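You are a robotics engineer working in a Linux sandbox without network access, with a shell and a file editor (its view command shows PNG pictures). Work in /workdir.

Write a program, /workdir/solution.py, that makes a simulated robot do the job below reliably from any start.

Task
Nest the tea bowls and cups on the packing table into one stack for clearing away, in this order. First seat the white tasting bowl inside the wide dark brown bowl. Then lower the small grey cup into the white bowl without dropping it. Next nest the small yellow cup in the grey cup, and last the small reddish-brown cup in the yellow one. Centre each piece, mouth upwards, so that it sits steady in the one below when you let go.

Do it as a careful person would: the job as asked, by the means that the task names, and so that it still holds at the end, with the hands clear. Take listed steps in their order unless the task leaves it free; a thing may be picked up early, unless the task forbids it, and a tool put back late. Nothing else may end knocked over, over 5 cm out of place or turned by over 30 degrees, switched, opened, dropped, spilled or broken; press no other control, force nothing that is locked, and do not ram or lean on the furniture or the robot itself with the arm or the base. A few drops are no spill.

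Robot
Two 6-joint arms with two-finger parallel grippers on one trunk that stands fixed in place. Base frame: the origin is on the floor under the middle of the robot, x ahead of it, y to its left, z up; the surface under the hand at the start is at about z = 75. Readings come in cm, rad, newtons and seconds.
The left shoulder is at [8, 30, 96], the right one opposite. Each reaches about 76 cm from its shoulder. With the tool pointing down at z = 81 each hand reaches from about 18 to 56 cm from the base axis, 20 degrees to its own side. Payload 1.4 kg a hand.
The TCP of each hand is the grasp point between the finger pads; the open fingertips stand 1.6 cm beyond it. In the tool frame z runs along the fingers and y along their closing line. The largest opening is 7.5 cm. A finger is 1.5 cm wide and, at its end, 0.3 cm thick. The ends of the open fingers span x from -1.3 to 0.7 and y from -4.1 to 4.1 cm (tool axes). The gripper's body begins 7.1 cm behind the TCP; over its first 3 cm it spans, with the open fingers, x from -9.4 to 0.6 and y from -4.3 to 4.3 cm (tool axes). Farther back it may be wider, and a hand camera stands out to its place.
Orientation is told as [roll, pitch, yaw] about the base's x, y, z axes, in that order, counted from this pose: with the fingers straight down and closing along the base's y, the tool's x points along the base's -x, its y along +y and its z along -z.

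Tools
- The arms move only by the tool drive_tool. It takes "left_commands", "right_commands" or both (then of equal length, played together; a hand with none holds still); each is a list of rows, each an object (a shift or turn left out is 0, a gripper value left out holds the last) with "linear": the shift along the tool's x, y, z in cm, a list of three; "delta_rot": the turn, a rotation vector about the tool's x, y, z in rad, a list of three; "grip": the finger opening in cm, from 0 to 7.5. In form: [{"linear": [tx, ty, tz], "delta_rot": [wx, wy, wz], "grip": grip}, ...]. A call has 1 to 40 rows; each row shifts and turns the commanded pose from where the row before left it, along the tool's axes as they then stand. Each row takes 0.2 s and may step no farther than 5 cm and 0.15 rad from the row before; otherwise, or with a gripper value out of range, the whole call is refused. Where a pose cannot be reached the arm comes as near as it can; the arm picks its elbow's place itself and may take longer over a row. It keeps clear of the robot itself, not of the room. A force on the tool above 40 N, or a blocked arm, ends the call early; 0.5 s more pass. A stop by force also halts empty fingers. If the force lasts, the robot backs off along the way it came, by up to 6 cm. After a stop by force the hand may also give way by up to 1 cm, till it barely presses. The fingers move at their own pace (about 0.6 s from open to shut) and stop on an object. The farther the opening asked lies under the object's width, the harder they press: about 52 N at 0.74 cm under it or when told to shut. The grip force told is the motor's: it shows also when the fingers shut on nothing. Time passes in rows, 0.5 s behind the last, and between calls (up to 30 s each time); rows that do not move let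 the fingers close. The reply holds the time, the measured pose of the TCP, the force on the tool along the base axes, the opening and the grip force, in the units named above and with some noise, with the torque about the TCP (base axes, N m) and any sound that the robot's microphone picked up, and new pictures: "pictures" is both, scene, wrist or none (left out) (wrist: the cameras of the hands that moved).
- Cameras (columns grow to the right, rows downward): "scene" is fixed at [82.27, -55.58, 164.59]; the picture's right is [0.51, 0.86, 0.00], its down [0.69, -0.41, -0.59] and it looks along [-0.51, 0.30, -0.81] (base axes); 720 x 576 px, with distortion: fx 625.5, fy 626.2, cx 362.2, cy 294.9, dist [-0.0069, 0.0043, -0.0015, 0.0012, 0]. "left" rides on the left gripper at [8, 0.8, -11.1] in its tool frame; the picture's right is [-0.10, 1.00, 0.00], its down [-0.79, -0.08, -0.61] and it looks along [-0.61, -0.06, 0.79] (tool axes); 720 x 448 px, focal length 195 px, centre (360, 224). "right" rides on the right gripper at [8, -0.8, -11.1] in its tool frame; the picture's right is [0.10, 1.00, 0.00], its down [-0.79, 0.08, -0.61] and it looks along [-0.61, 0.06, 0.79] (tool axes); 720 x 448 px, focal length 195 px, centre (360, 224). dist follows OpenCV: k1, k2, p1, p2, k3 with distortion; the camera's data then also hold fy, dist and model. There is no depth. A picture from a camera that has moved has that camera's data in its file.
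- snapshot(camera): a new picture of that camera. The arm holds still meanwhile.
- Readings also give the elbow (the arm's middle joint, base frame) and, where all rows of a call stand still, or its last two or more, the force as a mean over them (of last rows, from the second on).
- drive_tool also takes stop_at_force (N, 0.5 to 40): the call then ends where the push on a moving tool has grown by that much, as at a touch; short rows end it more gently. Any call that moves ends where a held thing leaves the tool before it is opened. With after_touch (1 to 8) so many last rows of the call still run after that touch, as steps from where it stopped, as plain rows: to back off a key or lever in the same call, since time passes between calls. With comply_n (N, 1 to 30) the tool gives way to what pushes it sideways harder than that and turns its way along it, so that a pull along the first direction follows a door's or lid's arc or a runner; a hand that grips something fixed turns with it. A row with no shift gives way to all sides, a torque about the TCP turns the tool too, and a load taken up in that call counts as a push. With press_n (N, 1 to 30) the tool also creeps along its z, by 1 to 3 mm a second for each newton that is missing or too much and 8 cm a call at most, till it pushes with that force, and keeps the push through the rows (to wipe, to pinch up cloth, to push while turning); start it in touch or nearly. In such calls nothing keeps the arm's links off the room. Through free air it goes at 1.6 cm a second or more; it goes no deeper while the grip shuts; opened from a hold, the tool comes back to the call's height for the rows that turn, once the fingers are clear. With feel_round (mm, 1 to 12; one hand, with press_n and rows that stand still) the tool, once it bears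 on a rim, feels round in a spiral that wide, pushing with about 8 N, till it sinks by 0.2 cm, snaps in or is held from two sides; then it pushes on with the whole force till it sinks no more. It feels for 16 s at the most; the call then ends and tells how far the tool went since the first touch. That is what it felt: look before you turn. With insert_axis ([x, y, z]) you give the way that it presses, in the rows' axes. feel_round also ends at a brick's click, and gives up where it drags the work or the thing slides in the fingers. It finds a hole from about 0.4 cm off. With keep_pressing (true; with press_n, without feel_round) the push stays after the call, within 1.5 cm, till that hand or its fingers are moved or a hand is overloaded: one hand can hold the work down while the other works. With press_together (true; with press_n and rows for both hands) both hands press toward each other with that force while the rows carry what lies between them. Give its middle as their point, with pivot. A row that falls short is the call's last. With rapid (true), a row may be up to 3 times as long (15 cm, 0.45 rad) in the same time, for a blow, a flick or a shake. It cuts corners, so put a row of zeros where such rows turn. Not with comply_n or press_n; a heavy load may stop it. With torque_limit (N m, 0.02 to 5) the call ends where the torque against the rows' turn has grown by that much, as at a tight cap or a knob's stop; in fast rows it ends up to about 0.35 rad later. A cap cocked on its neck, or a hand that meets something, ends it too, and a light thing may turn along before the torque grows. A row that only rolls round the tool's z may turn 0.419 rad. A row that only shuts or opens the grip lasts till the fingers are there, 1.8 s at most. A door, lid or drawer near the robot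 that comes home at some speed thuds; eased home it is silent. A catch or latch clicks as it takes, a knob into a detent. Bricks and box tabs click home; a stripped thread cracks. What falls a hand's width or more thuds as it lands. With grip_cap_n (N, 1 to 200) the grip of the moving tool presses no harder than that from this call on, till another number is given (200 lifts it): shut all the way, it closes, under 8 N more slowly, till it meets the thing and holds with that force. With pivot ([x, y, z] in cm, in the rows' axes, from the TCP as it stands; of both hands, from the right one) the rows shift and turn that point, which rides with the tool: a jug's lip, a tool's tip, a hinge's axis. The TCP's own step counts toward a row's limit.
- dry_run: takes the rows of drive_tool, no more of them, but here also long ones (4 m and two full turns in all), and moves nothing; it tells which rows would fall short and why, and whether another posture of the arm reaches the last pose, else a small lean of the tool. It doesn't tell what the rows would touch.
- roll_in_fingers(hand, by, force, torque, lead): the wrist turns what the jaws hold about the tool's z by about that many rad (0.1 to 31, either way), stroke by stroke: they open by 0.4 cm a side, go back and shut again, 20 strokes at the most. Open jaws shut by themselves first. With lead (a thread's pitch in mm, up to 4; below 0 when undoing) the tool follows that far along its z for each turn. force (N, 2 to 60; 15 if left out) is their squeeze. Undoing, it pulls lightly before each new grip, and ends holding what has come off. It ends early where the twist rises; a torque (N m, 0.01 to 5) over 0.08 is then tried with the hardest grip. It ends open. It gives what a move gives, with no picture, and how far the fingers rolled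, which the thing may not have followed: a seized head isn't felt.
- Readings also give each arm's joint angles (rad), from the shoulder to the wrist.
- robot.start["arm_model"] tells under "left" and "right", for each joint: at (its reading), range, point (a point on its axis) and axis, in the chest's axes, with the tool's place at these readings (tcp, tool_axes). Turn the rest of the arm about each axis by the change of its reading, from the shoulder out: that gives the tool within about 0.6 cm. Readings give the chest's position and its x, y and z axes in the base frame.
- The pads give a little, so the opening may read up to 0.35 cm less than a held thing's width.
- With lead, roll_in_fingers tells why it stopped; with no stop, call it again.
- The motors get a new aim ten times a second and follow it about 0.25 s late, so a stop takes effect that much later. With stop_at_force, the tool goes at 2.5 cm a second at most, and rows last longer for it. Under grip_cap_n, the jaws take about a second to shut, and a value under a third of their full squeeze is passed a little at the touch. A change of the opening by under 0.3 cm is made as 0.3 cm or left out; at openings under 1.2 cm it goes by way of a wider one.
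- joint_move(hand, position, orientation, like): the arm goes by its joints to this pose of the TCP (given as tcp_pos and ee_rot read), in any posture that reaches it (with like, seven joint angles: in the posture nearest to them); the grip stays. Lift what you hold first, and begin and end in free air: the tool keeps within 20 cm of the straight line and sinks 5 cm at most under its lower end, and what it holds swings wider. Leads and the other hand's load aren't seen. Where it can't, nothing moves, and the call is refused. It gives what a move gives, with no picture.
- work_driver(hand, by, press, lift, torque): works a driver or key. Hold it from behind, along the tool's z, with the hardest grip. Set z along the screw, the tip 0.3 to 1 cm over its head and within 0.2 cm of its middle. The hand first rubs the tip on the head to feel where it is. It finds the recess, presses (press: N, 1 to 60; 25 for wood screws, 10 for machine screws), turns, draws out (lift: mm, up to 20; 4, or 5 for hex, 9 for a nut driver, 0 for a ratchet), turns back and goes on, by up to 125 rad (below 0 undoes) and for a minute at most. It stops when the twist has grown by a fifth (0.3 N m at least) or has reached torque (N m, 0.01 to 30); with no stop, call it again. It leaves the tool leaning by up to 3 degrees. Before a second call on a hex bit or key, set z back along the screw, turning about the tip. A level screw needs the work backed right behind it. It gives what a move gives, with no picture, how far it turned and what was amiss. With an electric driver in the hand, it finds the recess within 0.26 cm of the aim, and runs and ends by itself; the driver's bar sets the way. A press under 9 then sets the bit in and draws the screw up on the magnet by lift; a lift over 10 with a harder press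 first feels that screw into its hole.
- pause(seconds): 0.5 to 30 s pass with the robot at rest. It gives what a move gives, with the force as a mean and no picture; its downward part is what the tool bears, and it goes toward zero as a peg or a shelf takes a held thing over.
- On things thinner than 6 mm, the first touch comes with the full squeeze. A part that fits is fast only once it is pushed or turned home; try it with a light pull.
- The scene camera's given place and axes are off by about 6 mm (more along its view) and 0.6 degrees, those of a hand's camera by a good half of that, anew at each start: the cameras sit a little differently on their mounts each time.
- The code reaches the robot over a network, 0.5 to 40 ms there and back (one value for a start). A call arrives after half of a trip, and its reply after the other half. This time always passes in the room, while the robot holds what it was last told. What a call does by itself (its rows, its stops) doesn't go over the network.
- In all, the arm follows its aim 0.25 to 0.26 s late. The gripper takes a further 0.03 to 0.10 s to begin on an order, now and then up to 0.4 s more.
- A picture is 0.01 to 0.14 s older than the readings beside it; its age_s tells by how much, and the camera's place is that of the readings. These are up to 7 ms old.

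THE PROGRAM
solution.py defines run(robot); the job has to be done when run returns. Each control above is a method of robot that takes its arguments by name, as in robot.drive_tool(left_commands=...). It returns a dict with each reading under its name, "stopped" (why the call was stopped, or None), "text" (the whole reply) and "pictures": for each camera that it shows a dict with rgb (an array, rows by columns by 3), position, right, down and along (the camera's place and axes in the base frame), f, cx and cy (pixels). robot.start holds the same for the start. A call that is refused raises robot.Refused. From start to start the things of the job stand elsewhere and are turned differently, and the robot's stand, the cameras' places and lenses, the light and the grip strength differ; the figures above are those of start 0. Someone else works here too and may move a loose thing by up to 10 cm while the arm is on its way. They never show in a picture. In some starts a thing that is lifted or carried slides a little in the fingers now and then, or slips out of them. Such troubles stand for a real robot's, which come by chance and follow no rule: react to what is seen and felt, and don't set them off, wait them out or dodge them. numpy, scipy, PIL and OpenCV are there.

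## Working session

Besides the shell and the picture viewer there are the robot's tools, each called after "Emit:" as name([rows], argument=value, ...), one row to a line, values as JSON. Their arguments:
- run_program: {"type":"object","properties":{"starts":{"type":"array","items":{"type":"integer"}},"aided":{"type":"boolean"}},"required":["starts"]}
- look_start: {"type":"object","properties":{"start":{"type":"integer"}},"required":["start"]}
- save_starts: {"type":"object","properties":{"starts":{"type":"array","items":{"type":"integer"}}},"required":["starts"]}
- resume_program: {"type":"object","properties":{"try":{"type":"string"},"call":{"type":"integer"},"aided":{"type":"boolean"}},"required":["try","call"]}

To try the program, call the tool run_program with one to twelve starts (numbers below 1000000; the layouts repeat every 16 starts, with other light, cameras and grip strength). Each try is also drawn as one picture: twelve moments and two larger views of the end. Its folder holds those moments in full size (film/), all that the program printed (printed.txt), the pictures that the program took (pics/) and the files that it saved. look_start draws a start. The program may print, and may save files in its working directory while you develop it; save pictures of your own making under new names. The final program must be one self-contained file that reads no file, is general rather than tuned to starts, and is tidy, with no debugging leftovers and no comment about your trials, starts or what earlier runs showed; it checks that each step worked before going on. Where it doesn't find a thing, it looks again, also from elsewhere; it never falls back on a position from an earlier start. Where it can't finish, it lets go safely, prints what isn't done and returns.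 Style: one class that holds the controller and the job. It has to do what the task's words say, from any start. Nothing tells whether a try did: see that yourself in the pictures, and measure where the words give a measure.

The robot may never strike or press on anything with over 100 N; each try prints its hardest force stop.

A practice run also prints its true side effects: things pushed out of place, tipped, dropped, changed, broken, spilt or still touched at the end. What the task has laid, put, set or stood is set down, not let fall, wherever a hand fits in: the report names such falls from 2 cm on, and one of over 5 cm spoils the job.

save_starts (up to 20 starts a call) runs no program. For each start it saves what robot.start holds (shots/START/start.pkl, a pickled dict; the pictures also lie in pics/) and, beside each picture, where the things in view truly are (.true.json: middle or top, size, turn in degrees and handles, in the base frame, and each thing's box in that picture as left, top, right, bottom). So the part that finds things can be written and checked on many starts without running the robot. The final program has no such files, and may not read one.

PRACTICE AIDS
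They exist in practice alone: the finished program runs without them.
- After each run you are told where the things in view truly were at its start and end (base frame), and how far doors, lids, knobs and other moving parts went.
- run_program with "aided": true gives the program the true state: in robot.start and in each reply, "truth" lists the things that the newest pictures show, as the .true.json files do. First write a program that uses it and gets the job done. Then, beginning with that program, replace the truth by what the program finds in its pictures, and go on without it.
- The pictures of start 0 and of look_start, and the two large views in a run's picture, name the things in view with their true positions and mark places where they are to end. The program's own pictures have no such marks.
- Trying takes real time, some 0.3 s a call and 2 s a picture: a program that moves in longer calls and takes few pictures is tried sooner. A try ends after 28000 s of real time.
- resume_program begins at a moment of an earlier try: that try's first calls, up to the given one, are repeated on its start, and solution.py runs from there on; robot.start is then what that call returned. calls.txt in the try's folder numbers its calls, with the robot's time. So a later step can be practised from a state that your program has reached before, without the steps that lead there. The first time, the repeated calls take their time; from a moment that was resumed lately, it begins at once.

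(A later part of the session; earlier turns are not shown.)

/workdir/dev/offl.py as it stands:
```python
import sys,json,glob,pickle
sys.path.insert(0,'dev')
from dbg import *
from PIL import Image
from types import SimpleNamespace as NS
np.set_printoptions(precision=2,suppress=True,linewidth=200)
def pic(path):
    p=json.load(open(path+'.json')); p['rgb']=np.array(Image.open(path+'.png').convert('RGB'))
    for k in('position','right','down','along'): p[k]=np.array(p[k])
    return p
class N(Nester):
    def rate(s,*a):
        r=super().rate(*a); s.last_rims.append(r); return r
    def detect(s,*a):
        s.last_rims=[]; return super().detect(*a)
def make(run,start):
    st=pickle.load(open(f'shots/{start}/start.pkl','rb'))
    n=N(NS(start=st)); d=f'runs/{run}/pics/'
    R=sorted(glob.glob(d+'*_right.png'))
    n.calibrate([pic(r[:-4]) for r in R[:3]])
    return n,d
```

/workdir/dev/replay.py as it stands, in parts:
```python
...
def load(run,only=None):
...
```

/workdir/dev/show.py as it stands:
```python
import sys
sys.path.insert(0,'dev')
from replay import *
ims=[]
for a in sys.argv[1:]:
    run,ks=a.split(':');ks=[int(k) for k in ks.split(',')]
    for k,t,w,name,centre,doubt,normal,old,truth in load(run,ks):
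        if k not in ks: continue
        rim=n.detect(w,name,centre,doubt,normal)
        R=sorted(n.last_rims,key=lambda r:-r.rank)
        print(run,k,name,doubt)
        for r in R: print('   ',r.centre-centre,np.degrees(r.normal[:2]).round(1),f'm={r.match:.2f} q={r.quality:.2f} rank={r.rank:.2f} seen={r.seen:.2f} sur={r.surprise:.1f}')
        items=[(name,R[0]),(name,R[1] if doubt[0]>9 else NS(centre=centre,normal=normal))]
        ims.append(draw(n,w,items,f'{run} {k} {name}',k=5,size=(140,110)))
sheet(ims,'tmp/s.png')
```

```bash
cd /workdir && awk '/^PICK \(.yellow/{f=1} f' runs/045_start750015/trace.txt | cut -c1-260 | head -70; grep -n "mount\|grip " runs/045_start750015/trace.txt | cut -c1-200
```

```text
PICK ('yellow',)
  t=116.8 n=14 pt=[ 42.22 -52.31  85.95] lag=[0.04 0.31 0.25] lean=17 F=[-3.6  3.5 -0.7] op=1.61
      move [  0.24 -17.77  -0.09] err [-0.1   0.14 -0.05] tilt [ 0.3 -0.1]
   TRUE [('tasti', [41.8, -34.6, 77.9], 0), ('slop ', [41.9, -34.7, 78.1], 0), ('tea c', [41.7, -34.4, 77.8], 0), ('tea c', [42.1, -50.3, 76.7], 0), ('tea c', [56.9, -42.9, 76.7], 0)]
   #18 see yellow [ 42.79 -51.33  77.07] d=[ 0.47  1.12 -1.11] n=[ 0.4 -0.2] q=0.65 seen=1.00 sag=[-0.8  2.3]
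  t=119.5 n=7 pt=[ 42.77 -51.28  85.92] lag=[-0.21 -0.06  0.19] lean=17 F=[-3.6  2.1  0.2] op=1.61
      move [0.63 0.94 0.04] err [-0.09  0.09 -0.08] tilt [ 0.  -0.2]
   TRUE [('tasti', [41.8, -34.6, 77.9], 0), ('slop ', [41.9, -34.7, 78.1], 0), ('tea c', [41.7, -34.4, 77.8], 0), ('tea c', [42.1, -50.3, 76.7], 0), ('tea c', [56.9, -42.9, 76.7], 0)]
   #19 see yellow [ 43.02 -51.19  76.84] d=[ 0.16  0.18 -0.23] n=[ 0.1 -0. ] q=0.63 seen=1.00 sag=[-0.7  1.9]
  t=123.0 n=12 pt=[ 42.85 -51.09  78.3 ] lag=[ 0.02 -0.14  0.63] lean=17 F=[-0.2  0.   2.3] op=1.61
      move [ 0.27  0.08 -7.66] err [-0.19  0.11  0.04] tilt [ 0.1 -0.1]
   TRUE [('tasti', [41.8, -34.6, 77.9], 0), ('slop ', [41.9, -34.7, 78.1], 0), ('tea c', [41.7, -34.4, 77.8], 0), ('tea c', [42.1, -50.3, 76.7], 0), ('tea c', [56.9, -42.9, 76.7], 0)]
   #20 NONE yellow [ 43.04 -51.2   76.84] (1.0, 0.2, np.float64(0.012205589078884659)) [(0.38, 0.3, 0.79), (0.37, 0.3, 0.79), (0.32, 0.29, 0.78), (0.44, 0.33, 0.79)]
PICK ('yellow',)
  t=126.2 n=12 pt=[ 42.68 -50.97  85.81] lag=[-0.31  0.2  -0.77] lean=16 F=[-1.   0.5 -1.9] op=1.61
      move [0.  0.  7.7] err [-0.18  0.12 -0.19] tilt [ 0.4 -0.3]
  t=127.7 n=5 pt=[ 43.04 -51.18  86.04] lag=[-0.11  0.11  0.26] lean=17 F=[-4.9  1.7 -1.3] op=1.61
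      move [ 0.37 -0.23  0.19] err [-0.01  0.02  0.04] tilt [0.1 0.2]
   TRUE [('tasti', [41.8, -34.6, 77.9], 0), ('slop ', [41.9, -34.7, 78.1], 0), ('tea c', [41.7, -34.4, 77.8], 0), ('tea c', [42.1, -50.3, 76.7], 0), ('tea c', [56.9, -42.9, 76.7], 0)]
   #21 see yellow [ 42.97 -51.2   76.94] d=[-0.07  0.    0.1 ] n=[-0.   0.1] q=0.65 seen=1.00 sag=[-0.7  1.8]
  t=131.5 n=12 pt=[ 42.76 -51.16  78.42] lag=[ 0.08 -0.07  0.64] lean=17 F=[-0.7 -0.4  1.5] op=1.61
      move [-0.07 -0.01 -7.68] err [-0.2   0.02  0.06] tilt [0.1 0.1]
   TRUE [('tasti', [41.8, -34.6, 77.9], 0), ('slop ', [41.9, -34.7, 78.1], 0), ('tea c', [41.7, -34.4, 77.8], 0), ('tea c', [42.1, -50.3, 76.7], 0), ('tea c', [56.9, -42.9, 76.7], 0)]
   #22 NONE yellow [ 42.97 -51.18  76.94] (1.0, 0.2, np.float64(0.012238007386352624)) [(0.4, 0.35, 0.8), (0.4, 0.33, 0.8), (0.4, 0.28, 0.79), (0.37, 0.3, 0.8)]
PICK ('yellow',)
  t=134.6 n=12 pt=[ 42.59 -51.02  85.81] lag=[-0.31  0.2  -0.77] lean=17 F=[ 0.2 -1.1 -1.9] op=1.61
      move [0.   0.   7.58] err [-0.18  0.14 -0.19] tilt [ 0.3 -0.2]
  t=136.4 n=6 pt=[ 42.98 -51.12  86.1 ] lag=[-0.15  0.05  0.23] lean=17 F=[-3.7  1.8 -0.3] op=1.61
      move [ 0.38 -0.16  0.19] err [0.02 0.06 0.1 ] tilt [ 0.1 -0.1]
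   TRUE [('tasti', [41.8, -34.6, 77.9], 0), ('slop ', [41.9, -34.7, 78.1], 0), ('tea c', [41.7, -34.4, 77.8], 0), ('tea c', [42.1, -50.3, 76.7], 0), ('tea c', [56.9, -42.9, 76.7], 0)]
   #23 see yellow [ 42.95 -51.19  76.93] d=[-0.01 -0.01 -0.01] n=[ 0. -0.] q=0.62 seen=1.00 sag=[-0.7  1.8]
  t=140.0 n=12 pt=[ 42.68 -51.14  78.27] lag=[ 0.03 -0.01  0.49] lean=17 F=[-0.3  0.4  1.8] op=1.61
      move [-0.02 -0.07 -7.75] err [-0.28  0.05 -0.08] tilt [ 0.2 -0.1]
   TRUE [('tasti', [41.8, -34.6, 77.9], 0), ('slop ', [41.9, -34.7, 78.1], 0), ('tea c', [41.7, -34.4, 77.8], 0), ('tea c', [42.1, -50.3, 76.7], 0), ('tea c', [56.9, -42.9, 76.7], 0)]
   #24 NONE yellow [ 42.96 -51.2   76.94] (1.0, 0.2, np.float64(0.012239352354677269)) [(0.42, 0.37, 0.78), (0.41, 0.36, 0.78), (0.4, 0.3, 0.78), (0.42, 0.36, 0.78)]
PICK ('yellow',)
  t=143.1 n=12 pt=[ 42.54 -50.98  85.72] lag=[-0.27  0.24 -0.86] lean=16 F=[ 0.  -0.5 -1.8] op=1.61
      move [0.   0.   7.73] err [-0.15  0.16 -0.28] tilt [ 0.4 -0.3]
  t=144.8 n=6 pt=[ 42.95 -51.2   86.06] lag=[-0.1   0.01  0.26] lean=17 F=[-3.6  2.3 -0.2] op=1.61
      move [ 0.43 -0.22  0.28] err [-0.01 -0.01  0.06] tilt [0.3 0.1]
   TRUE [('tasti', [41.8, -34.6, 77.9], 0), ('slop ', [41.9, -34.7, 78.1], 0), ('tea c', [41.7, -34.4, 77.8], 0), ('tea c', [42.1, -50.3, 76.7], 0), ('tea c', [56.9, -42.9, 76.7], 0)]
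   #25 see yellow [ 42.93 -51.17  76.98] d=[-0.03  0.02  0.04] n=[ 0. -0.] q=0.65 seen=1.00 sag=[-0.6  1.8]
  t=148.5 n=12 pt=[ 42.72 -51.22  78.37] lag=[ 0.07 -0.14  0.54] lean=17 F=[-0.5 -0.8  1.3] op=1.61
      move [-0.02  0.02 -7.66] err [-0.21 -0.04 -0.03] tilt [ 0.2 -0.1]
   TRUE [('tasti', [41.8, -34.6, 77.9], 0), ('slop ', [41.9, -34.7, 78.1], 0), ('tea c', [41.7, -34.4, 77.8], 0), ('tea c', [42.1, -50.3, 76.7], 0), ('tea c', [56.9, -42.9, 76.7], 0)]
   #26 NONE yellow [ 42.93 -51.18  76.98] (1.0, 0.2, np.float64(0.012069429323832837)) [(0.4, 0.32, 0.79), (0.4, 0.31, 0.79), (0.39, 0.25, 0.79), (0.4, 0.29, 0.79)]
PICK ('yellow',)
  t=151.6 n=12 pt=[ 42.67 -51.06  85.88] lag=[-0.18  0.23 -0.7 ] lean=17 F=[ 0.2  0.6 -1.4] op=1.61
      move [0.   0.   7.63] err [-0.05  0.16 -0.12] tilt [ 0.4 -0. ]
  t=153.2 n=5 pt=[ 42.87 -51.15  86.04] lag=[-0.19  0.08  0.29] lean=17 F=[-4.1  2.3 -1.3] op=1.61
      move [ 0.27 -0.12  0.12] err [-0.07  0.03  0.04] tilt [ 0.1 -0. ]
   TRUE [('tasti', [41.8, -34.6, 77.9], 0), ('slop ', [41.9, -34.7, 78.1], 0), ('tea c', [41.7, -34.4, 77.8], 0), ('tea c', [42.1, -50.3, 76.7], 0), ('tea c', [56.9, -42.9, 76.7], 0)]
   #27 see yellow [ 42.97 -51.26  76.9 ] d=[ 0.03 -0.09 -0.08] n=[0.1 0. ] q=0.62 seen=1.00 sag=[-0.7  1.8]
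  t=156.7 n=12 pt=[ 42.82 -51.22  78.32] lag=[ 0.14 -0.05  0.58] lean=17 F=[-0.2  0.2  2.6] op=1.61
      move [ 0.11 -0.11 -7.72] err [-0.16  0.03  0.  ] tilt [ 0.2 -0.1]
   TRUE [('tasti', [41.8, -34.6, 77.9], 0), ('slop ', [41.9, -34.7, 78.1], 0), ('tea c', [41.7, -34.4, 77.8], 0), ('tea c', [42.1, -50.3, 76.7], 0), ('tea c', [56.9, -42.9, 76.7], 0)]
   #28 NONE yellow [ 42.98 -51.26  76.9 ] (1.0, 0.2, np.float64(0.01238175418622323)) [(0.41, 0.38, 0.8), (0.39, 0.37, 0.8), (0.32, 0.28, 0.79), (0.41, 0.38, 0.8)]
PICK ('yellow',)
  t=159.9 n=12 pt=[ 42.69 -51.05  85.85] lag=[-0.25  0.25 -0.73] lean=16 F=[-0.1  0.6 -2.6] op=1.61
      move [0.   0.   7.68] err [-0.13  0.17 -0.15] tilt [ 0.5 -0.3]
  t=161.4 n=5 pt=[ 43.12 -51.33  86.11] lag=[-0.02  0.1   0.31] lean=17 F=[-1.4  1.5  0.2] op=1.61
      move [ 0.29 -0.21  0.15] err [ 0.14 -0.07  0.11] tilt [-0.3  0.2]
   TRUE [('tasti', [41.8, -34.6, 77.9], 0), ('slop ', [41.9, -34.7, 78.1], 0), ('tea c', [41.7, -34.4, 77.8], 0), ('tea c', [42.1, -50.3, 76.7], 0), ('tea c', [56.9, -42.9, 76.7], 0)]
   #29 see yellow [ 42.9  -51.25  77.01] d=[-0.08  0.01  0.11] n=[-0.   0.1] q=0.63 seen=1.00 sag=[-0.6  1.7]
  t=165.0 n=12 pt=[ 42.76 -51.19  78.47] lag=[ 0.13 -0.05  0.61] lean=17 F=[0.2 0.  1.6] op=1.61
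      move [-0.22  0.1  -7.68] err [-0.15  0.05  0.04] tilt [-0.   0.1]
   TRUE [('tasti', [41.8, -34.6, 77.9], 0), ('slop ', [41.9, -34.7, 78.1], 0), ('tea c', [41.7, -34.4, 77.8], 0), ('tea c', [42.1, -50.3, 76.7], 0), ('tea c', [56.9, -42.9, 76.7], 0)]
   #30 see yellow [ 43.09 -51.29  77.29] d=[ 0.18 -0.06  0.28] n=[-0.2 -0. ] q=0.44 seen=0.80 sag=[-0.5  1.7]
  t=167.6 n=9 pt=[ 42.77 -51.1   76.1 ] lag=[-0.02 -0.09  0.64] lean=16 F=[-1.   0.3  2.9] op=1.61
      move [ 0.32 -0.1  -2.31] err [-0.31  0.2  -0.06] tilt [ 0.7 -0.3]
12:mount [-0.46 -0.05 -0.19] None
28:  t=26.3 grip 7.0 -> 5.41 pt=[ 38.89 -14.31  78.13]
61:  t=52.5 grip 3.2 -> 3.15 pt=[ 42.25 -34.87  78.87]
88:  t=79.5 grip 5.2 -> 3.82 pt=[ 59.08 -20.27  77.44]
116:  t=108.6 grip 1.6 -> 1.61 pt=[ 42.06 -34.57  78.5 ]
198:  t=174.7 grip 5.2 -> 3.13 pt=[ 43.53 -51.55  76.62]
254:  t=224.0 grip 1.6 -> 1.63 pt=[ 41.82 -34.45  80.38]
```

```bash
cd /workdir && cat dev/replay.py dev/dbg.py; python3 dev/show.py 045_start750015:18,19,20,21,30
```

```text
import sys,pickle,glob
sys.path.insert(0,'dev')
from dbg import *
from types import SimpleNamespace as NS
np.set_printoptions(precision=2,suppress=True,linewidth=200)
class N(Nester):
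    def __init__(s): s.nested=[BOWL]; s.last_rims=[]
    def rate(s,*a):
        r=super().rate(*a); s.last_rims.append(r); return r
    def detect(s,*a):
        s.last_rims=[]; return super().detect(*a)
n=N()
def load(run,only=None):
    for k,(t,v,name,centre,doubt,normal,rim,truth) in enumerate(pickle.load(open(f'runs/{run}/log.pkl','rb'))):
        if only is not None and k not in only: continue
        rgb=cv2.imdecode(v['rgb'],-1);pic=dict(rgb=rgb,f=v['focal'][0],fy=v['focal'][1],cx=v['middle'][0],cy=v['middle'][1],dist=v['dist'])
        w=n.make_view(pic,v['place'],v['axes']);w.mask=cv2.imdecode(v['mask'],-1)
        if 'tcp' in v: w.tcp,w.tool=v['tcp'],v['tool']
        n.nested=v.get('nested',[BOWL])
        w.table=n.table_tone(w);w.tone-=w.table
        yield k,t,w,name,centre,doubt,normal,rim and NS(**rim),truth
import numpy as np,cv2
from main import *
def draw(n,v,items,text='',k=6,size=(150,110),centre=None):
    im=v.rgb[...,::-1].astype(np.uint8);im[v.mask==0]=im[v.mask==0]//2+np.uint8([40,0,0])
    c=project(v,items[0][1].centre if centre is None else centre);x0,y0=int(c[0])-size[0]//2,int(c[1])-size[1]//2
    big=cv2.warpAffine(im,np.array([[1/k,0,x0],[0,1/k,y0]]),(size[0]*k,size[1]*k),flags=cv2.INTER_CUBIC|cv2.WARP_INVERSE_MAP)
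    for (name,r),col in zip(items,[(0,255,0),(0,0,255),(255,255,0),(255,0,255),(0,255,255)]*3):
        px,b=n.lip_outline(v,PIECES[name],r.centre,r.normal)
        for e,u in zip(px,np.r_[b>-.2,b<-.15]):
            if u: cv2.circle(big,(int((e[0]-x0)*k),int((e[1]-y0)*k)),2,col,-1)
    cv2.putText(big,text,(5,22),0,.7,(255,0,255),2);return big
def sheet(ims,path,cols=2):
    ims=list(ims)+[np.zeros_like(ims[0])]*(-len(ims)%cols)
    cv2.imwrite(path,np.vstack([np.hstack(ims[i:i+cols]) for i in range(0,len(ims),cols)]))
045_start750015 18 yellow (5.0, 0.5, np.float64(0.013078809675271114))
    [ 0.47  1.11 -1.12] [ 0.4 -0.2] m=0.71 q=0.62 rank=1.41 seen=1.00 sur=5.4
    [ 0.47  1.12 -1.12] [ 0.4 -0.2] m=0.70 q=0.61 rank=1.40 seen=1.00 sur=5.4
    [ 0.47  1.12 -1.12] [ 0.4 -0.2] m=0.70 q=0.61 rank=1.40 seen=1.00 sur=5.5
    [ 0.47  1.12 -1.12] [ 0.4 -0.2] m=0.70 q=0.61 rank=1.40 seen=1.00 sur=5.4
    [ 0.47  1.12 -1.12] [ 0.4 -0.2] m=0.70 q=0.61 rank=1.40 seen=1.00 sur=5.4
    [ 0.47  1.12 -1.12] [ 0.4 -0.2] m=0.70 q=0.61 rank=1.40 seen=1.00 sur=5.4
    [ 0.47  1.12 -1.12] [ 0.4 -0.2] m=0.70 q=0.61 rank=1.40 seen=1.00 sur=5.4
    [ 0.47  1.11 -1.12] [ 0.4 -0.2] m=0.69 q=0.60 rank=1.39 seen=1.00 sur=5.4
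    [ 0.47  1.11 -1.12] [ 0.4 -0.2] m=0.69 q=0.60 rank=1.39 seen=1.00 sur=5.4
    [-0.06  1.3   0.23] [-0.2  0. ] m=0.92 q=0.49 rank=1.27 seen=1.00 sur=0.3
    [-0.06  1.3   0.23] [-0.2  0.1] m=0.92 q=0.49 rank=1.27 seen=1.00 sur=0.3
    [-0.07  1.3   0.23] [-0.2  0. ] m=0.90 q=0.48 rank=1.26 seen=1.00 sur=0.3
    [-1.43  1.57  0.05] [-0. -0.] m=0.19 q=0.00 rank=0.38 seen=1.00 sur=0.2
    [-1.43  1.57  0.05] [-0. -0.] m=0.19 q=0.00 rank=0.38 seen=1.00 sur=0.2
    [-1.43  1.57  0.05] [-0. -0.] m=0.19 q=0.00 rank=0.38 seen=1.00 sur=0.2
    [-1.43  1.57  0.05] [-0. -0.] m=0.19 q=0.00 rank=0.38 seen=1.00 sur=0.2
    [-2.19  1.73 -0.36] [ 0. -0.] m=0.18 q=0.04 rank=0.36 seen=1.00 sur=0.8
    [-2.17  1.73 -0.39] [ 0. -0.] m=0.18 q=0.04 rank=0.36 seen=1.00 sur=0.9
    [-2.22  1.76 -0.3 ] [ 0. -0.] m=0.17 q=0.03 rank=0.36 seen=1.00 sur=0.7
    [-2.19  1.73 -0.37] [ 0. -0.] m=0.17 q=0.03 rank=0.35 seen=1.00 sur=0.9
    [-1.19  1.73  0.15] [-0. -0.] m=0.22 q=0.01 rank=0.34 seen=1.00 sur=0.3
    [-1.39  1.68  0.19] [-0.  0.] m=0.14 q=-0.05 rank=0.34 seen=1.00 sur=0.3
    [-1.32  1.58  0.13] [-0.  0.] m=0.16 q=-0.05 rank=0.32 seen=1.00 sur=0.2
    [-1.32  1.6   0.1 ] [-0.  0.] m=0.15 q=-0.06 rank=0.30 seen=1.00 sur=0.2
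045_start750015 19 yellow (5.0, 0.5, np.float64(0.012551582812031233))
    [ 0.16  0.18 -0.23] [ 0.1 -0.1] m=0.73 q=0.63 rank=1.44 seen=1.00 sur=0.2
    [ 0.17  0.18 -0.24] [ 0.1 -0.1] m=0.73 q=0.63 rank=1.44 seen=1.00 sur=0.3
    [ 0.16  0.18 -0.23] [ 0.1 -0.1] m=0.73 q=0.63 rank=1.44 seen=1.00 sur=0.2
    [ 0.16  0.18 -0.23] [ 0.1 -0.1] m=0.72 q=0.62 rank=1.43 seen=1.00 sur=0.2
    [ 0.17  0.18 -0.24] [ 0.1 -0. ] m=0.72 q=0.62 rank=1.43 seen=1.00 sur=0.3
    [ 0.16  0.18 -0.23] [ 0.1 -0.1] m=0.72 q=0.62 rank=1.43 seen=1.00 sur=0.2
    [ 0.16  0.18 -0.23] [ 0.1 -0.1] m=0.72 q=0.62 rank=1.43 seen=1.00 sur=0.2
    [ 0.17  0.18 -0.24] [ 0.1 -0.1] m=0.72 q=0.62 rank=1.43 seen=1.00 sur=0.2
    [ 0.17  0.18 -0.24] [ 0.1 -0.1] m=0.72 q=0.62 rank=1.43 seen=1.00 sur=0.2
    [ 0.17  0.18 -0.24] [ 0.1 -0.1] m=0.72 q=0.62 rank=1.43 seen=1.00 sur=0.2
    [ 0.17  0.18 -0.24] [ 0.1 -0.1] m=0.72 q=0.62 rank=1.43 seen=1.00 sur=0.2
    [ 0.16  0.18 -0.23] [ 0.1 -0.1] m=0.72 q=0.62 rank=1.43 seen=1.00 sur=0.2
    [-1.8   0.53 -0.53] [ 0.1 -0. ] m=0.22 q=0.08 rank=0.44 seen=1.00 sur=1.3
    [-1.79  0.52 -0.54] [ 0.1 -0.1] m=0.21 q=0.06 rank=0.42 seen=1.00 sur=1.3
    [-2.14  0.61  0.04] [-0.  0.] m=0.23 q=0.08 rank=0.42 seen=1.00 sur=0.2
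    [-1.88  0.55 -0.4 ] [ 0.1 -0. ] m=0.20 q=0.06 rank=0.41 seen=1.00 sur=0.8
    [-1.88  0.55 -0.4 ] [ 0.1 -0. ] m=0.20 q=0.06 rank=0.41 seen=1.00 sur=0.8
    [-1.88  0.55 -0.4 ] [ 0.1 -0. ] m=0.20 q=0.06 rank=0.41 seen=1.00 sur=0.8
    [-1.88  0.55 -0.4 ] [ 0.1 -0. ] m=0.20 q=0.06 rank=0.41 seen=1.00 sur=0.8
    [-2.13  0.6   0.  ] [-0. -0.] m=0.22 q=0.07 rank=0.40 seen=1.00 sur=0.2
    [-2.17  0.64  0.09] [0. 0.] m=0.21 q=0.06 rank=0.40 seen=1.00 sur=0.2
    [-1.84  0.53 -0.46] [ 0.1 -0. ] m=0.19 q=0.05 rank=0.40 seen=1.00 sur=1.0
    [-1.85  0.55 -0.44] [ 0. -0.] m=0.17 q=0.03 rank=0.38 seen=1.00 sur=0.9
    [-1.25  0.81 -0.13] [ 0. -0.] m=0.23 q=0.02 rank=0.32 seen=1.00 sur=0.2
045_start750015 20 yellow (1.0, 0.2, np.float64(0.012205589078884659))
    [ 0.22 -0.33  0.05] [0. 0.] m=0.44 q=0.28 rank=0.87 seen=0.79 sur=0.2
    [ 0.29 -0.18  0.06] [ 0. -0.] m=0.38 q=0.25 rank=0.83 seen=0.79 sur=0.2
    [ 0.27 -0.18  0.08] [ 0. -0.] m=0.37 q=0.24 rank=0.83 seen=0.79 sur=0.3
    [0.69 0.01 0.04] [-0.  0.] m=0.34 q=0.27 rank=0.80 seen=0.78 sur=0.5
    [ 0.27 -0.2   0.06] [0. 0.] m=0.33 q=0.21 rank=0.79 seen=0.79 sur=0.2
    [0.69 0.02 0.05] [-0. -0.] m=0.32 q=0.25 rank=0.79 seen=0.78 sur=0.5
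    [ 0.7  -0.42  0.17] [-0.  0.] m=0.34 q=0.13 rank=0.60 seen=0.76 sur=1.4
045_start750015 21 yellow (5.0, 0.5, np.float64(0.01246348211360863))
    [-0.07  0.    0.09] [-0.   0.1] m=0.69 q=0.63 rank=1.46 seen=1.00 sur=0.0
    [-0.07  0.    0.09] [-0.   0.1] m=0.69 q=0.63 rank=1.46 seen=1.00 sur=0.0
    [-0.07  0.    0.09] [-0.   0.1] m=0.69 q=0.63 rank=1.46 seen=1.00 sur=0.0
    [-0.07  0.    0.09] [-0.   0.1] m=0.69 q=0.63 rank=1.46 seen=1.00 sur=0.0
    [-0.07  0.    0.1 ] [-0.   0.1] m=0.68 q=0.62 rank=1.45 seen=1.00 sur=0.0
    [-0.07  0.    0.1 ] [-0.   0.1] m=0.68 q=0.62 rank=1.45 seen=1.00 sur=0.0
    [-0.07  0.    0.09] [-0.   0.1] m=0.68 q=0.62 rank=1.45 seen=1.00 sur=0.0
    [-0.07  0.    0.1 ] [-0.   0.1] m=0.68 q=0.62 rank=1.45 seen=1.00 sur=0.0
    [-0.07  0.    0.1 ] [-0.   0.1] m=0.68 q=0.62 rank=1.45 seen=1.00 sur=0.0
    [-0.07  0.    0.1 ] [-0.   0.1] m=0.68 q=0.62 rank=1.45 seen=1.00 sur=0.0
    [-0.07  0.    0.1 ] [-0.   0.1] m=0.68 q=0.62 rank=1.45 seen=1.00 sur=0.0
    [-0.07  0.    0.09] [-0.   0.1] m=0.68 q=0.62 rank=1.45 seen=1.00 sur=0.0
    [-1.91  0.59 -0.35] [ 0.1 -0. ] m=0.23 q=0.11 rank=0.47 seen=1.00 sur=0.7
    [-1.9   0.6  -0.37] [ 0.1 -0. ] m=0.23 q=0.10 rank=0.47 seen=1.00 sur=0.7
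    [-1.92  0.55 -0.36] [ 0.1 -0. ] m=0.23 q=0.10 rank=0.46 seen=1.00 sur=0.7
    [-1.92  0.61 -0.33] [ 0.1 -0. ] m=0.21 q=0.08 rank=0.45 seen=1.00 sur=0.6
    [-2.02 -0.   -0.2 ] [ 0. -0.] m=0.23 q=0.11 rank=0.43 seen=1.00 sur=0.3
    [-1.98  0.73 -0.21] [ 0. -0.] m=0.21 q=0.08 rank=0.43 seen=1.00 sur=0.4
    [-1.98  0.73 -0.21] [ 0. -0.] m=0.21 q=0.08 rank=0.43 seen=1.00 sur=0.4
    [-1.98  0.73 -0.21] [ 0. -0.] m=0.21 q=0.08 rank=0.43 seen=1.00 sur=0.4
    [-1.98  0.73 -0.21] [ 0. -0.] m=0.21 q=0.08 rank=0.43 seen=1.00 sur=0.4
    [-2.02 -0.01 -0.2 ] [ 0. -0.] m=0.22 q=0.10 rank=0.43 seen=1.00 sur=0.3
    [-2.02 -0.01 -0.22] [ 0. -0.] m=0.22 q=0.10 rank=0.42 seen=1.00 sur=0.4
    [-2.02 -0.   -0.21] [ 0. -0.] m=0.22 q=0.10 rank=0.42 seen=1.00 sur=0.3
045_start750015 30 yellow (1.0, 0.2, np.float64(0.012708000260649053))
    [ 0.18 -0.06  0.28] [-0.2 -0. ] m=0.46 q=0.42 rank=1.03 seen=0.80 sur=2.1
    [ 0.18 -0.06  0.28] [-0.1  0. ] m=0.44 q=0.40 rank=1.01 seen=0.79 sur=2.0
    [ 0.22 -0.09  0.22] [-0.  0.] m=0.43 q=0.39 rank=1.00 seen=0.80 sur=1.2
    [ 0.23 -0.1   0.19] [-0.  0.] m=0.42 q=0.38 rank=1.00 seen=0.80 sur=1.0
    [0.75 0.01 0.06] [-0.1  0. ] m=0.40 q=0.35 rank=0.90 seen=0.78 sur=0.7
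    [ 0.27 -0.33  0.06] [-0.  0.] m=0.40 q=0.29 rank=0.90 seen=0.79 sur=0.3
    [ 0.27 -0.33  0.05] [-0.  0.] m=0.41 q=0.29 rank=0.89 seen=0.79 sur=0.2
```

View /workdir/tmp/s.png

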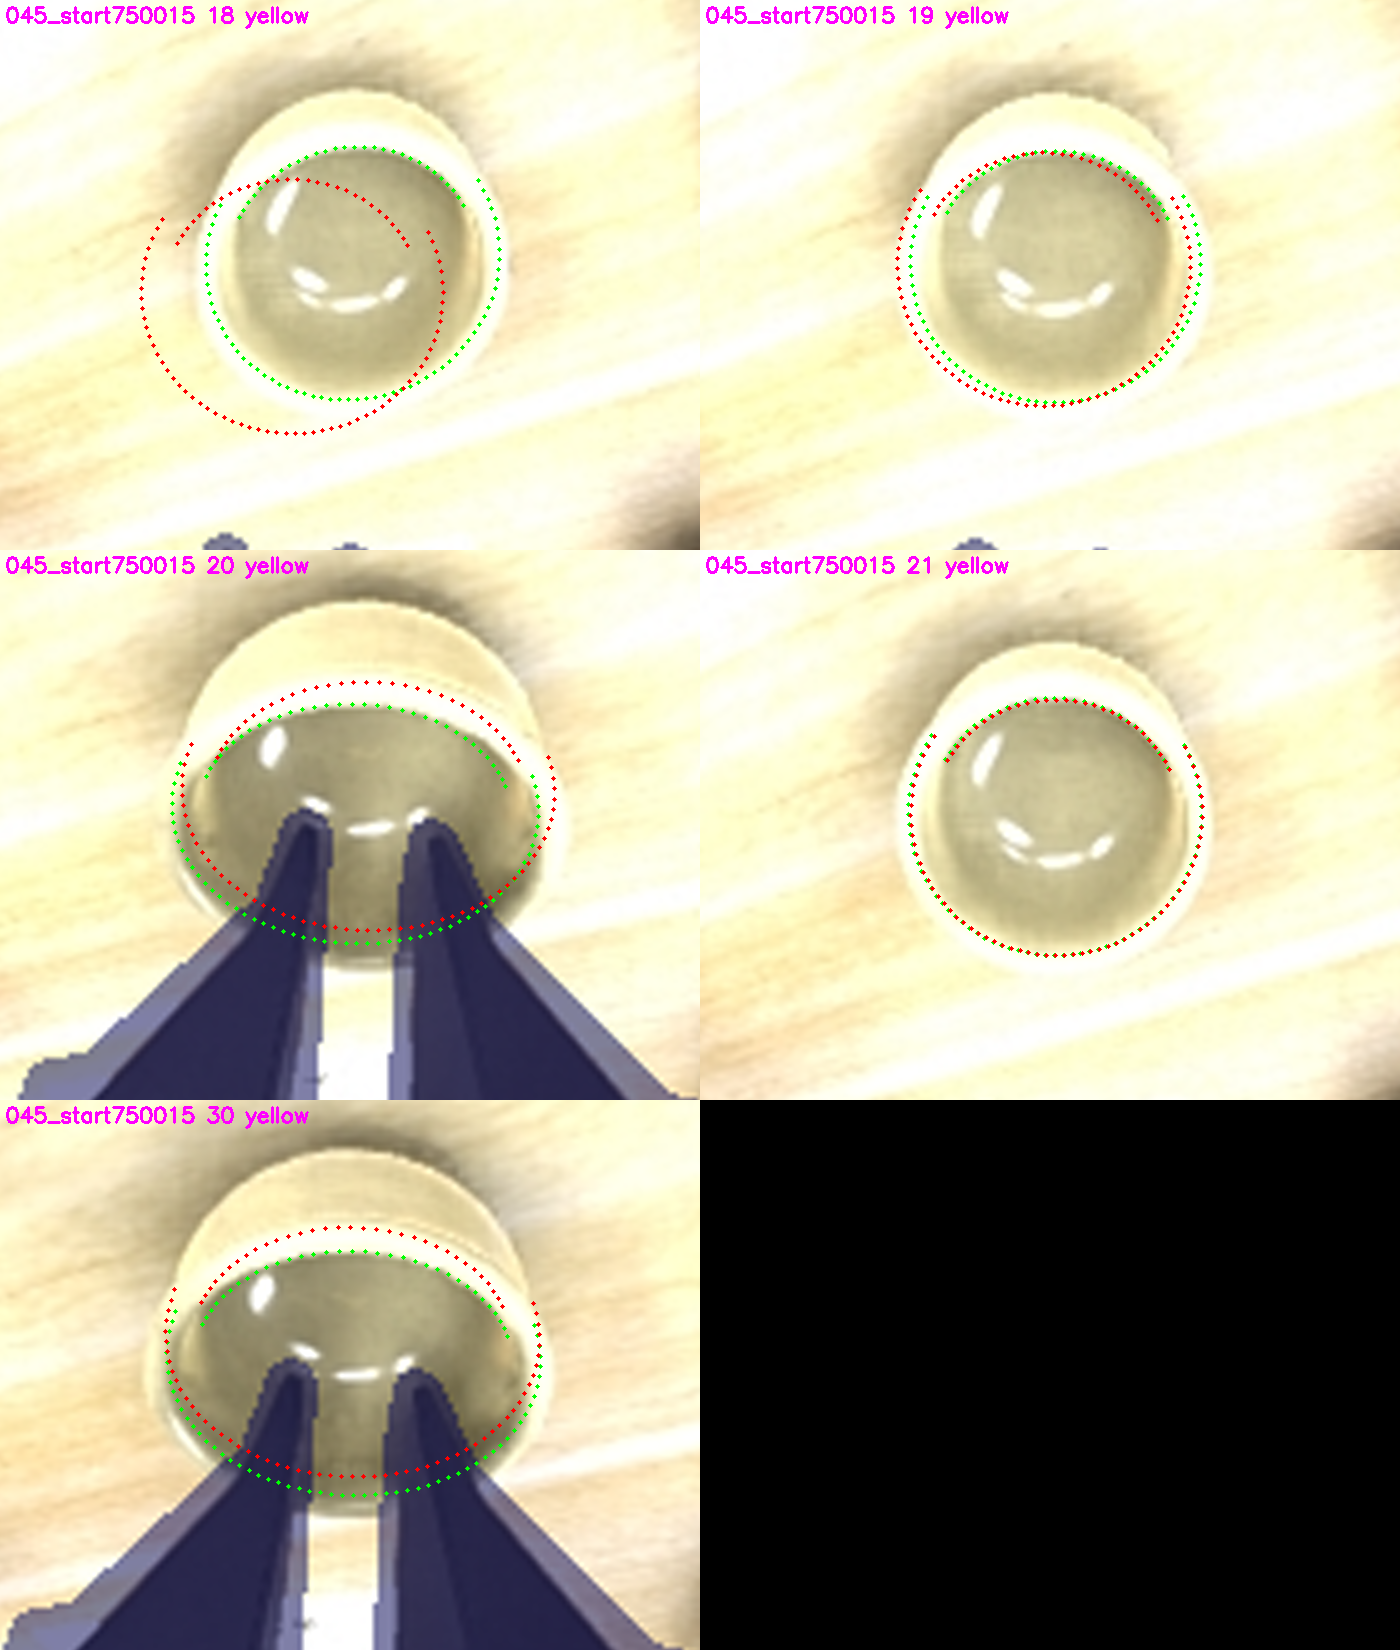

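```bash
cd /workdir && python3 - <<'EOF'
import glob,numpy as np
from PIL import Image
for d in ['runs/043_start750015','runs/045_start750015']:
    print(d,[(f[-13:-10],round(float((np.array(Image.open(f).convert('RGB'))[60:220,200:520].max(2)>250).mean()),2)) for f in sorted(glob.glob(d+'/pics/*_right.png'))][:30])
out=[]
for d in sorted(glob.glob('runs/0[234]*')):
    F=sorted(glob.glob(d+'/pics/*_right.png'))
    if len(F)<15: continue
    v=[float((np.array(Image.open(f).convert('RGB'))[60:220,200:520].max(2)>250).mean()) for f in F[2:30]]
    out.append((round(max(v),2),round(np.median(v),2),d[5:]))
for o in sorted(out)[::-1][:25]: print(o)
print(len(out))
EOF
python3 - <<'EOF'
import glob,pickle,cv2,numpy as np
L=pickle.load(open('/workdir/runs/045_start750015/log.pkl','rb'))
print([(k,round(float((cv2.imdecode(e[1]['rgb'],-1)[60:220,200:520].max(2)>250).mean()),2)) for k,e in enumerate(L[:34])])
EOF
```

```text
runs/043_start750015 [('000', 0.26), ('003', 0.44), ('005', 0.43), ('007', 0.55), ('010', 0.31), ('012', 0.53), ('016', 0.51), ('018', 0.25), ('021', 0.47), ('028', 0.3), ('030', 0.35), ('033', 0.26), ('035', 0.24), ('050', 0.32), ('053', 0.21), ('055', 0.22), ('058', 0.05), ('069', 0.4), ('071', 0.35), ('074', 0.29), ('087', 0.37), ('089', 0.56), ('091', 0.57), ('094', 0.59), ('100', 0.49), ('103', 0.39), ('120', 0.47), ('122', 0.46), ('123', 0.37), ('127', 0.5)]
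runs/045_start750015 [('000', 0.26), ('003', 0.44), ('005', 0.43), ('007', 0.55), ('010', 0.31), ('012', 0.37), ('020', 0.35), ('022', 0.32), ('025', 0.37), ('027', 0.25), ('035', 0.17), ('040', 0.34), ('043', 0.32), ('046', 0.11), ('048', 0.15), ('051', 0.02), ('060', 0.29), ('062', 0.31), ('065', 0.2), ('072', 0.21), ('077', 0.47), ('079', 0.33), ('081', 0.61), ('084', 0.63), ('086', 0.71), ('090', 0.56), ('092', 0.65), ('096', 0.55), ('098', 0.57), ('102', 0.44)]
(0.71, np.float64(0.35), '045_start750015')
(0.59, np.float64(0.38), '043_start750015')
(0.44, np.float64(0.19), '034_start290005')
(0.38, np.float64(0.18), '035_start510013')
(0.37, np.float64(0.24), '034_start270002')
(0.35, np.float64(0.18), '030_start40')
(0.28, np.float64(0.02), '043_start827909')
(0.27, np.float64(0.17), '041_start40')
(0.27, np.float64(0.17), '033_start40')
(0.27, np.float64(0.17), '029_start40')
(0.27, np.float64(0.11), '043_start761228')
(0.27, np.float64(0.1), '042_start700010')
(0.26, np.float64(0.15), '042_start690009')
(0.25, np.float64(0.0), '035_start490009')
(0.24, np.float64(0.08), '042_start660006')
(0.24, np.float64(0.08), '021_start81237')
(0.24, np.float64(0.01), '034_start260001')
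(0.23, np.float64(0.11), '043_start794575')
(0.21, np.float64(0.01), '034_start210008')
(0.2, np.float64(0.0), '043_start730013')
(0.19, np.float64(0.02), '035_start430015')
(0.17, np.float64(0.03), '042_start640004')
(0.16, np.float64(0.0), '033_start1602')
(0.15, np.float64(0.02), '042_start630003')
(0.14, np.float64(0.01), '021_start90918')
100
[(0, 0.55), (1, 0.31), (2, 0.37), (3, 0.35), (4, 0.32), (5, 0.37), (6, 0.25), (7, 0.32), (8, 0.32), (9, 0.11), (10, 0.15), (11, 0.02), (12, 0.29), (13, 0.29), (14, 0.31), (15, 0.2), (16, 0.33), (17, 0.33), (18, 0.61), (19, 0.63), (20, 0.71), (21, 0.56), (22, 0.65), (23, 0.55), (24, 0.57), (25, 0.44), (26, 0.38), (27, 0.58), (28, 0.59), (29, 0.52), (30, 0.62), (31, 0.54), (32, 0.54), (33, 0.3)]
```

```bash
cd /workdir && ls runs/*/log.pkl | sed 's/_start.*//' | uniq -c; cat dev/tdet.py dev/tscene.py dev/offc.py; ls shots | wc -l; nproc
```

```text
      1 runs/002
      1 runs/003
      1 runs/006
      2 runs/007
      2 runs/008
      3 runs/009
     12 runs/010
      3 runs/012
      2 runs/013
      1 runs/014
      6 runs/015
      1 runs/018
      4 runs/019
      2 runs/022
      1 runs/028
      6 runs/029
      1 runs/039
      5 runs/041
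      1 runs/045
import sys,pickle,json,types,time
sys.path.insert(0,'dev')
import rect
from main import *
np.set_printoptions(precision=2,suppress=True,linewidth=200)
D,fits=pickle.load(open('tmp/D.pkl','rb'))
n=Nester.__new__(Nester);out=[]
for s in range(int(sys.argv[1]),int(sys.argv[2])):
    st=pickle.load(open(f'shots/{s}/start.pkl','rb'));T=rect.truth(s)
    for name,pc in PIECES.items():
        v=n.scene_view(st['pictures']['scene']);z=75+pc.height-pc.lip;c=np.r_[T[name][:2],z]
        t=time.time();r=n.detect(v,name,np.r_[WORK_MIDDLE,z],(WORK_SPAN,.5,.04));t=time.time()-t
        if r is None or apart(r.centre,c)>4.5: print(s,name,'MISS',r,[(x.centre-c,round(x.match,2),round(x.quality,1)) for x in n.last_rims]);continue
        n.hide(v,np.vstack([r.centre+(pc.radius+.5)*spokes(UP,20),r.centre-UP*pc.height+pc.radius*spokes(UP,20)]))
        f=n.detect(v,name,np.r_[WORK_MIDDLE,z],(WORK_SPAN,.5,.04))
        if f: print(s,name,'FALSE',f.centre,round(f.match,2),round(f.seen,2),round(f.quality,1),'true',round(r.match,2),round(r.quality,1))
        out.append((name,r.match,r.quality,t))
for name in PIECES: print(name,np.percentile([o[1:] for o in out if o[0]==name],[0,50,100],axis=0).T.tolist())
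import sys; sys.path.insert(0,'dev')
from offl import *
from tones import tones_of
import os
from multiprocessing import Pool
def job(s):
    st=pickle.load(open(f'shots/{s}/start.pkl','rb')); n=N(NS(start=st))
    T=json.load(open(f'shots/{s}/pics/000_scene.true.json'))['things']
    v=n.scene_view(st['pictures']['scene']); out=[]
    for name in ORDER:
        ok=n.sweep(v,name); rims=n.last_rims
        tn={'brown':'slop bowl','white':'tasting bowl'}.get(name,'tea cup')
        c=[np.array(t['centre']) for t in T if t['name']==tn]
        if not ok: out.append((s,name,None,max([r.quality for r in rims],default=0),None,None,None)); continue
        r=max((r for r in rims if r.quality>.5),key=lambda r:r.rank)
        d=min(apart(r.centre,x) for x in c)
        wrong=max([q.quality for q in rims if apart(q.centre,r.centre)>3],default=-9)
        out.append((s,name,d,r.quality,wrong,*tones_of(v,name,r)[:2]))
    return out
if __name__=='__main__':
    with Pool(2) as P: R=sum(P.map(job,sorted(map(int,os.listdir('shots'))),1),[])
    for name in ORDER:
        S=[r for r in R if r[1]==name and r[2] is not None]
        print(name,len(S),'missed',[(r[0],round(r[3],2)) for r in R if r[1]==name and r[2] is None],'far',[(r[0],round(r[2],1)) for r in S if r[2]>3])
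        print('   q',np.percentile([r[3] for r in S],[0,5,50]),'wrong',np.percentile([r[4] for r in S],[95,100]),'lip',np.mean([r[5] for r in S],0),np.std([r[5] for r in S],0),'inner',np.mean([r[6] for r in S],0),np.std([r[6] for r in S],0))

class Off(Traced):
    off=np.zeros(3)
    def seat(s,name): return super().seat(name)+(s.off if name=='white' else 0)
def run(robot):
    s=Off(robot); s.prepare()
    a=float(robot.start['pictures']['scene']['position'][0])*1000%6.28
    s.off=np.array([np.cos(a),np.sin(a),0])*1.0; print('offset',s.off)
    try:
        s.nest('white'); s.nest('grey'); s.withdraw()
    finally: open('trace.txt','w').write('\n'.join(LOG))
76
2
```

```bash
cd /workdir && python3 - <<'EOF'
import glob,re,numpy as np
H=dict(brown=81.0,white=79.4,grey=78.18,yellow=78.18,red=78.18)
rows=[]
for f in sorted(glob.glob('runs/0[1-4]*/trace.txt')):
    cur=None;d={};last={}
    for l in open(f):
        m=re.match(r"\s+#\d+ see (\w+) \[\s*([-\d.]+)\s+([-\d.]+)\s+([-\d.]+)",l)
        if m: last[m[1]]=[float(x) for x in m.groups()[1:]]
        m=re.match(r"PICK \('(\w+)",l)
        if m: cur=m[1]
        m=re.match(r"\s+t=\S+ grip (7.0|5.2) -> ([\d.]+)",l)
        if m and cur and cur not in d and cur in last: d[cur]=(last[cur][2]-H[cur],float(m[2]))
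        if l.startswith('SETDOWN') and 'brown' not in d and 'brown' in last: d['brown']=(last['brown'][2]-H['brown'],0)
    if len(d)==5: rows.append([d[k][0] for k in H]+[d[k][1] for k in list(H)[1:]]); 
R=np.array(rows);np.set_printoptions(precision=2,suppress=True,linewidth=200)
print(len(R));print('mean',R.mean(0));print('std',R.std(0));print('min',R.min(0));print('max',R.max(0))
D=R[:,1:5]-R[:,:1];print('vs brown',D.mean(0),D.std(0),D.min(0),D.max(0))
EOF
```

```text
29
mean [ 0.08 -0.12  0.04  0.08  0.09  5.35  3.6   3.6   3.63]
std [0.29 0.26 0.29 0.33 0.28 0.11 0.11 0.1  0.12]
min [-0.4  -0.61 -0.76 -0.52 -0.46  5.05  3.34  3.36  3.34]
max [0.76 0.43 0.57 0.82 0.75 5.57 3.79 3.82 3.94]
vs brown [-0.2  -0.04  0.    0.01] [0.12 0.15 0.1  0.07] [-0.41 -0.64 -0.2  -0.12] [-0.04  0.15  0.2   0.15]
```

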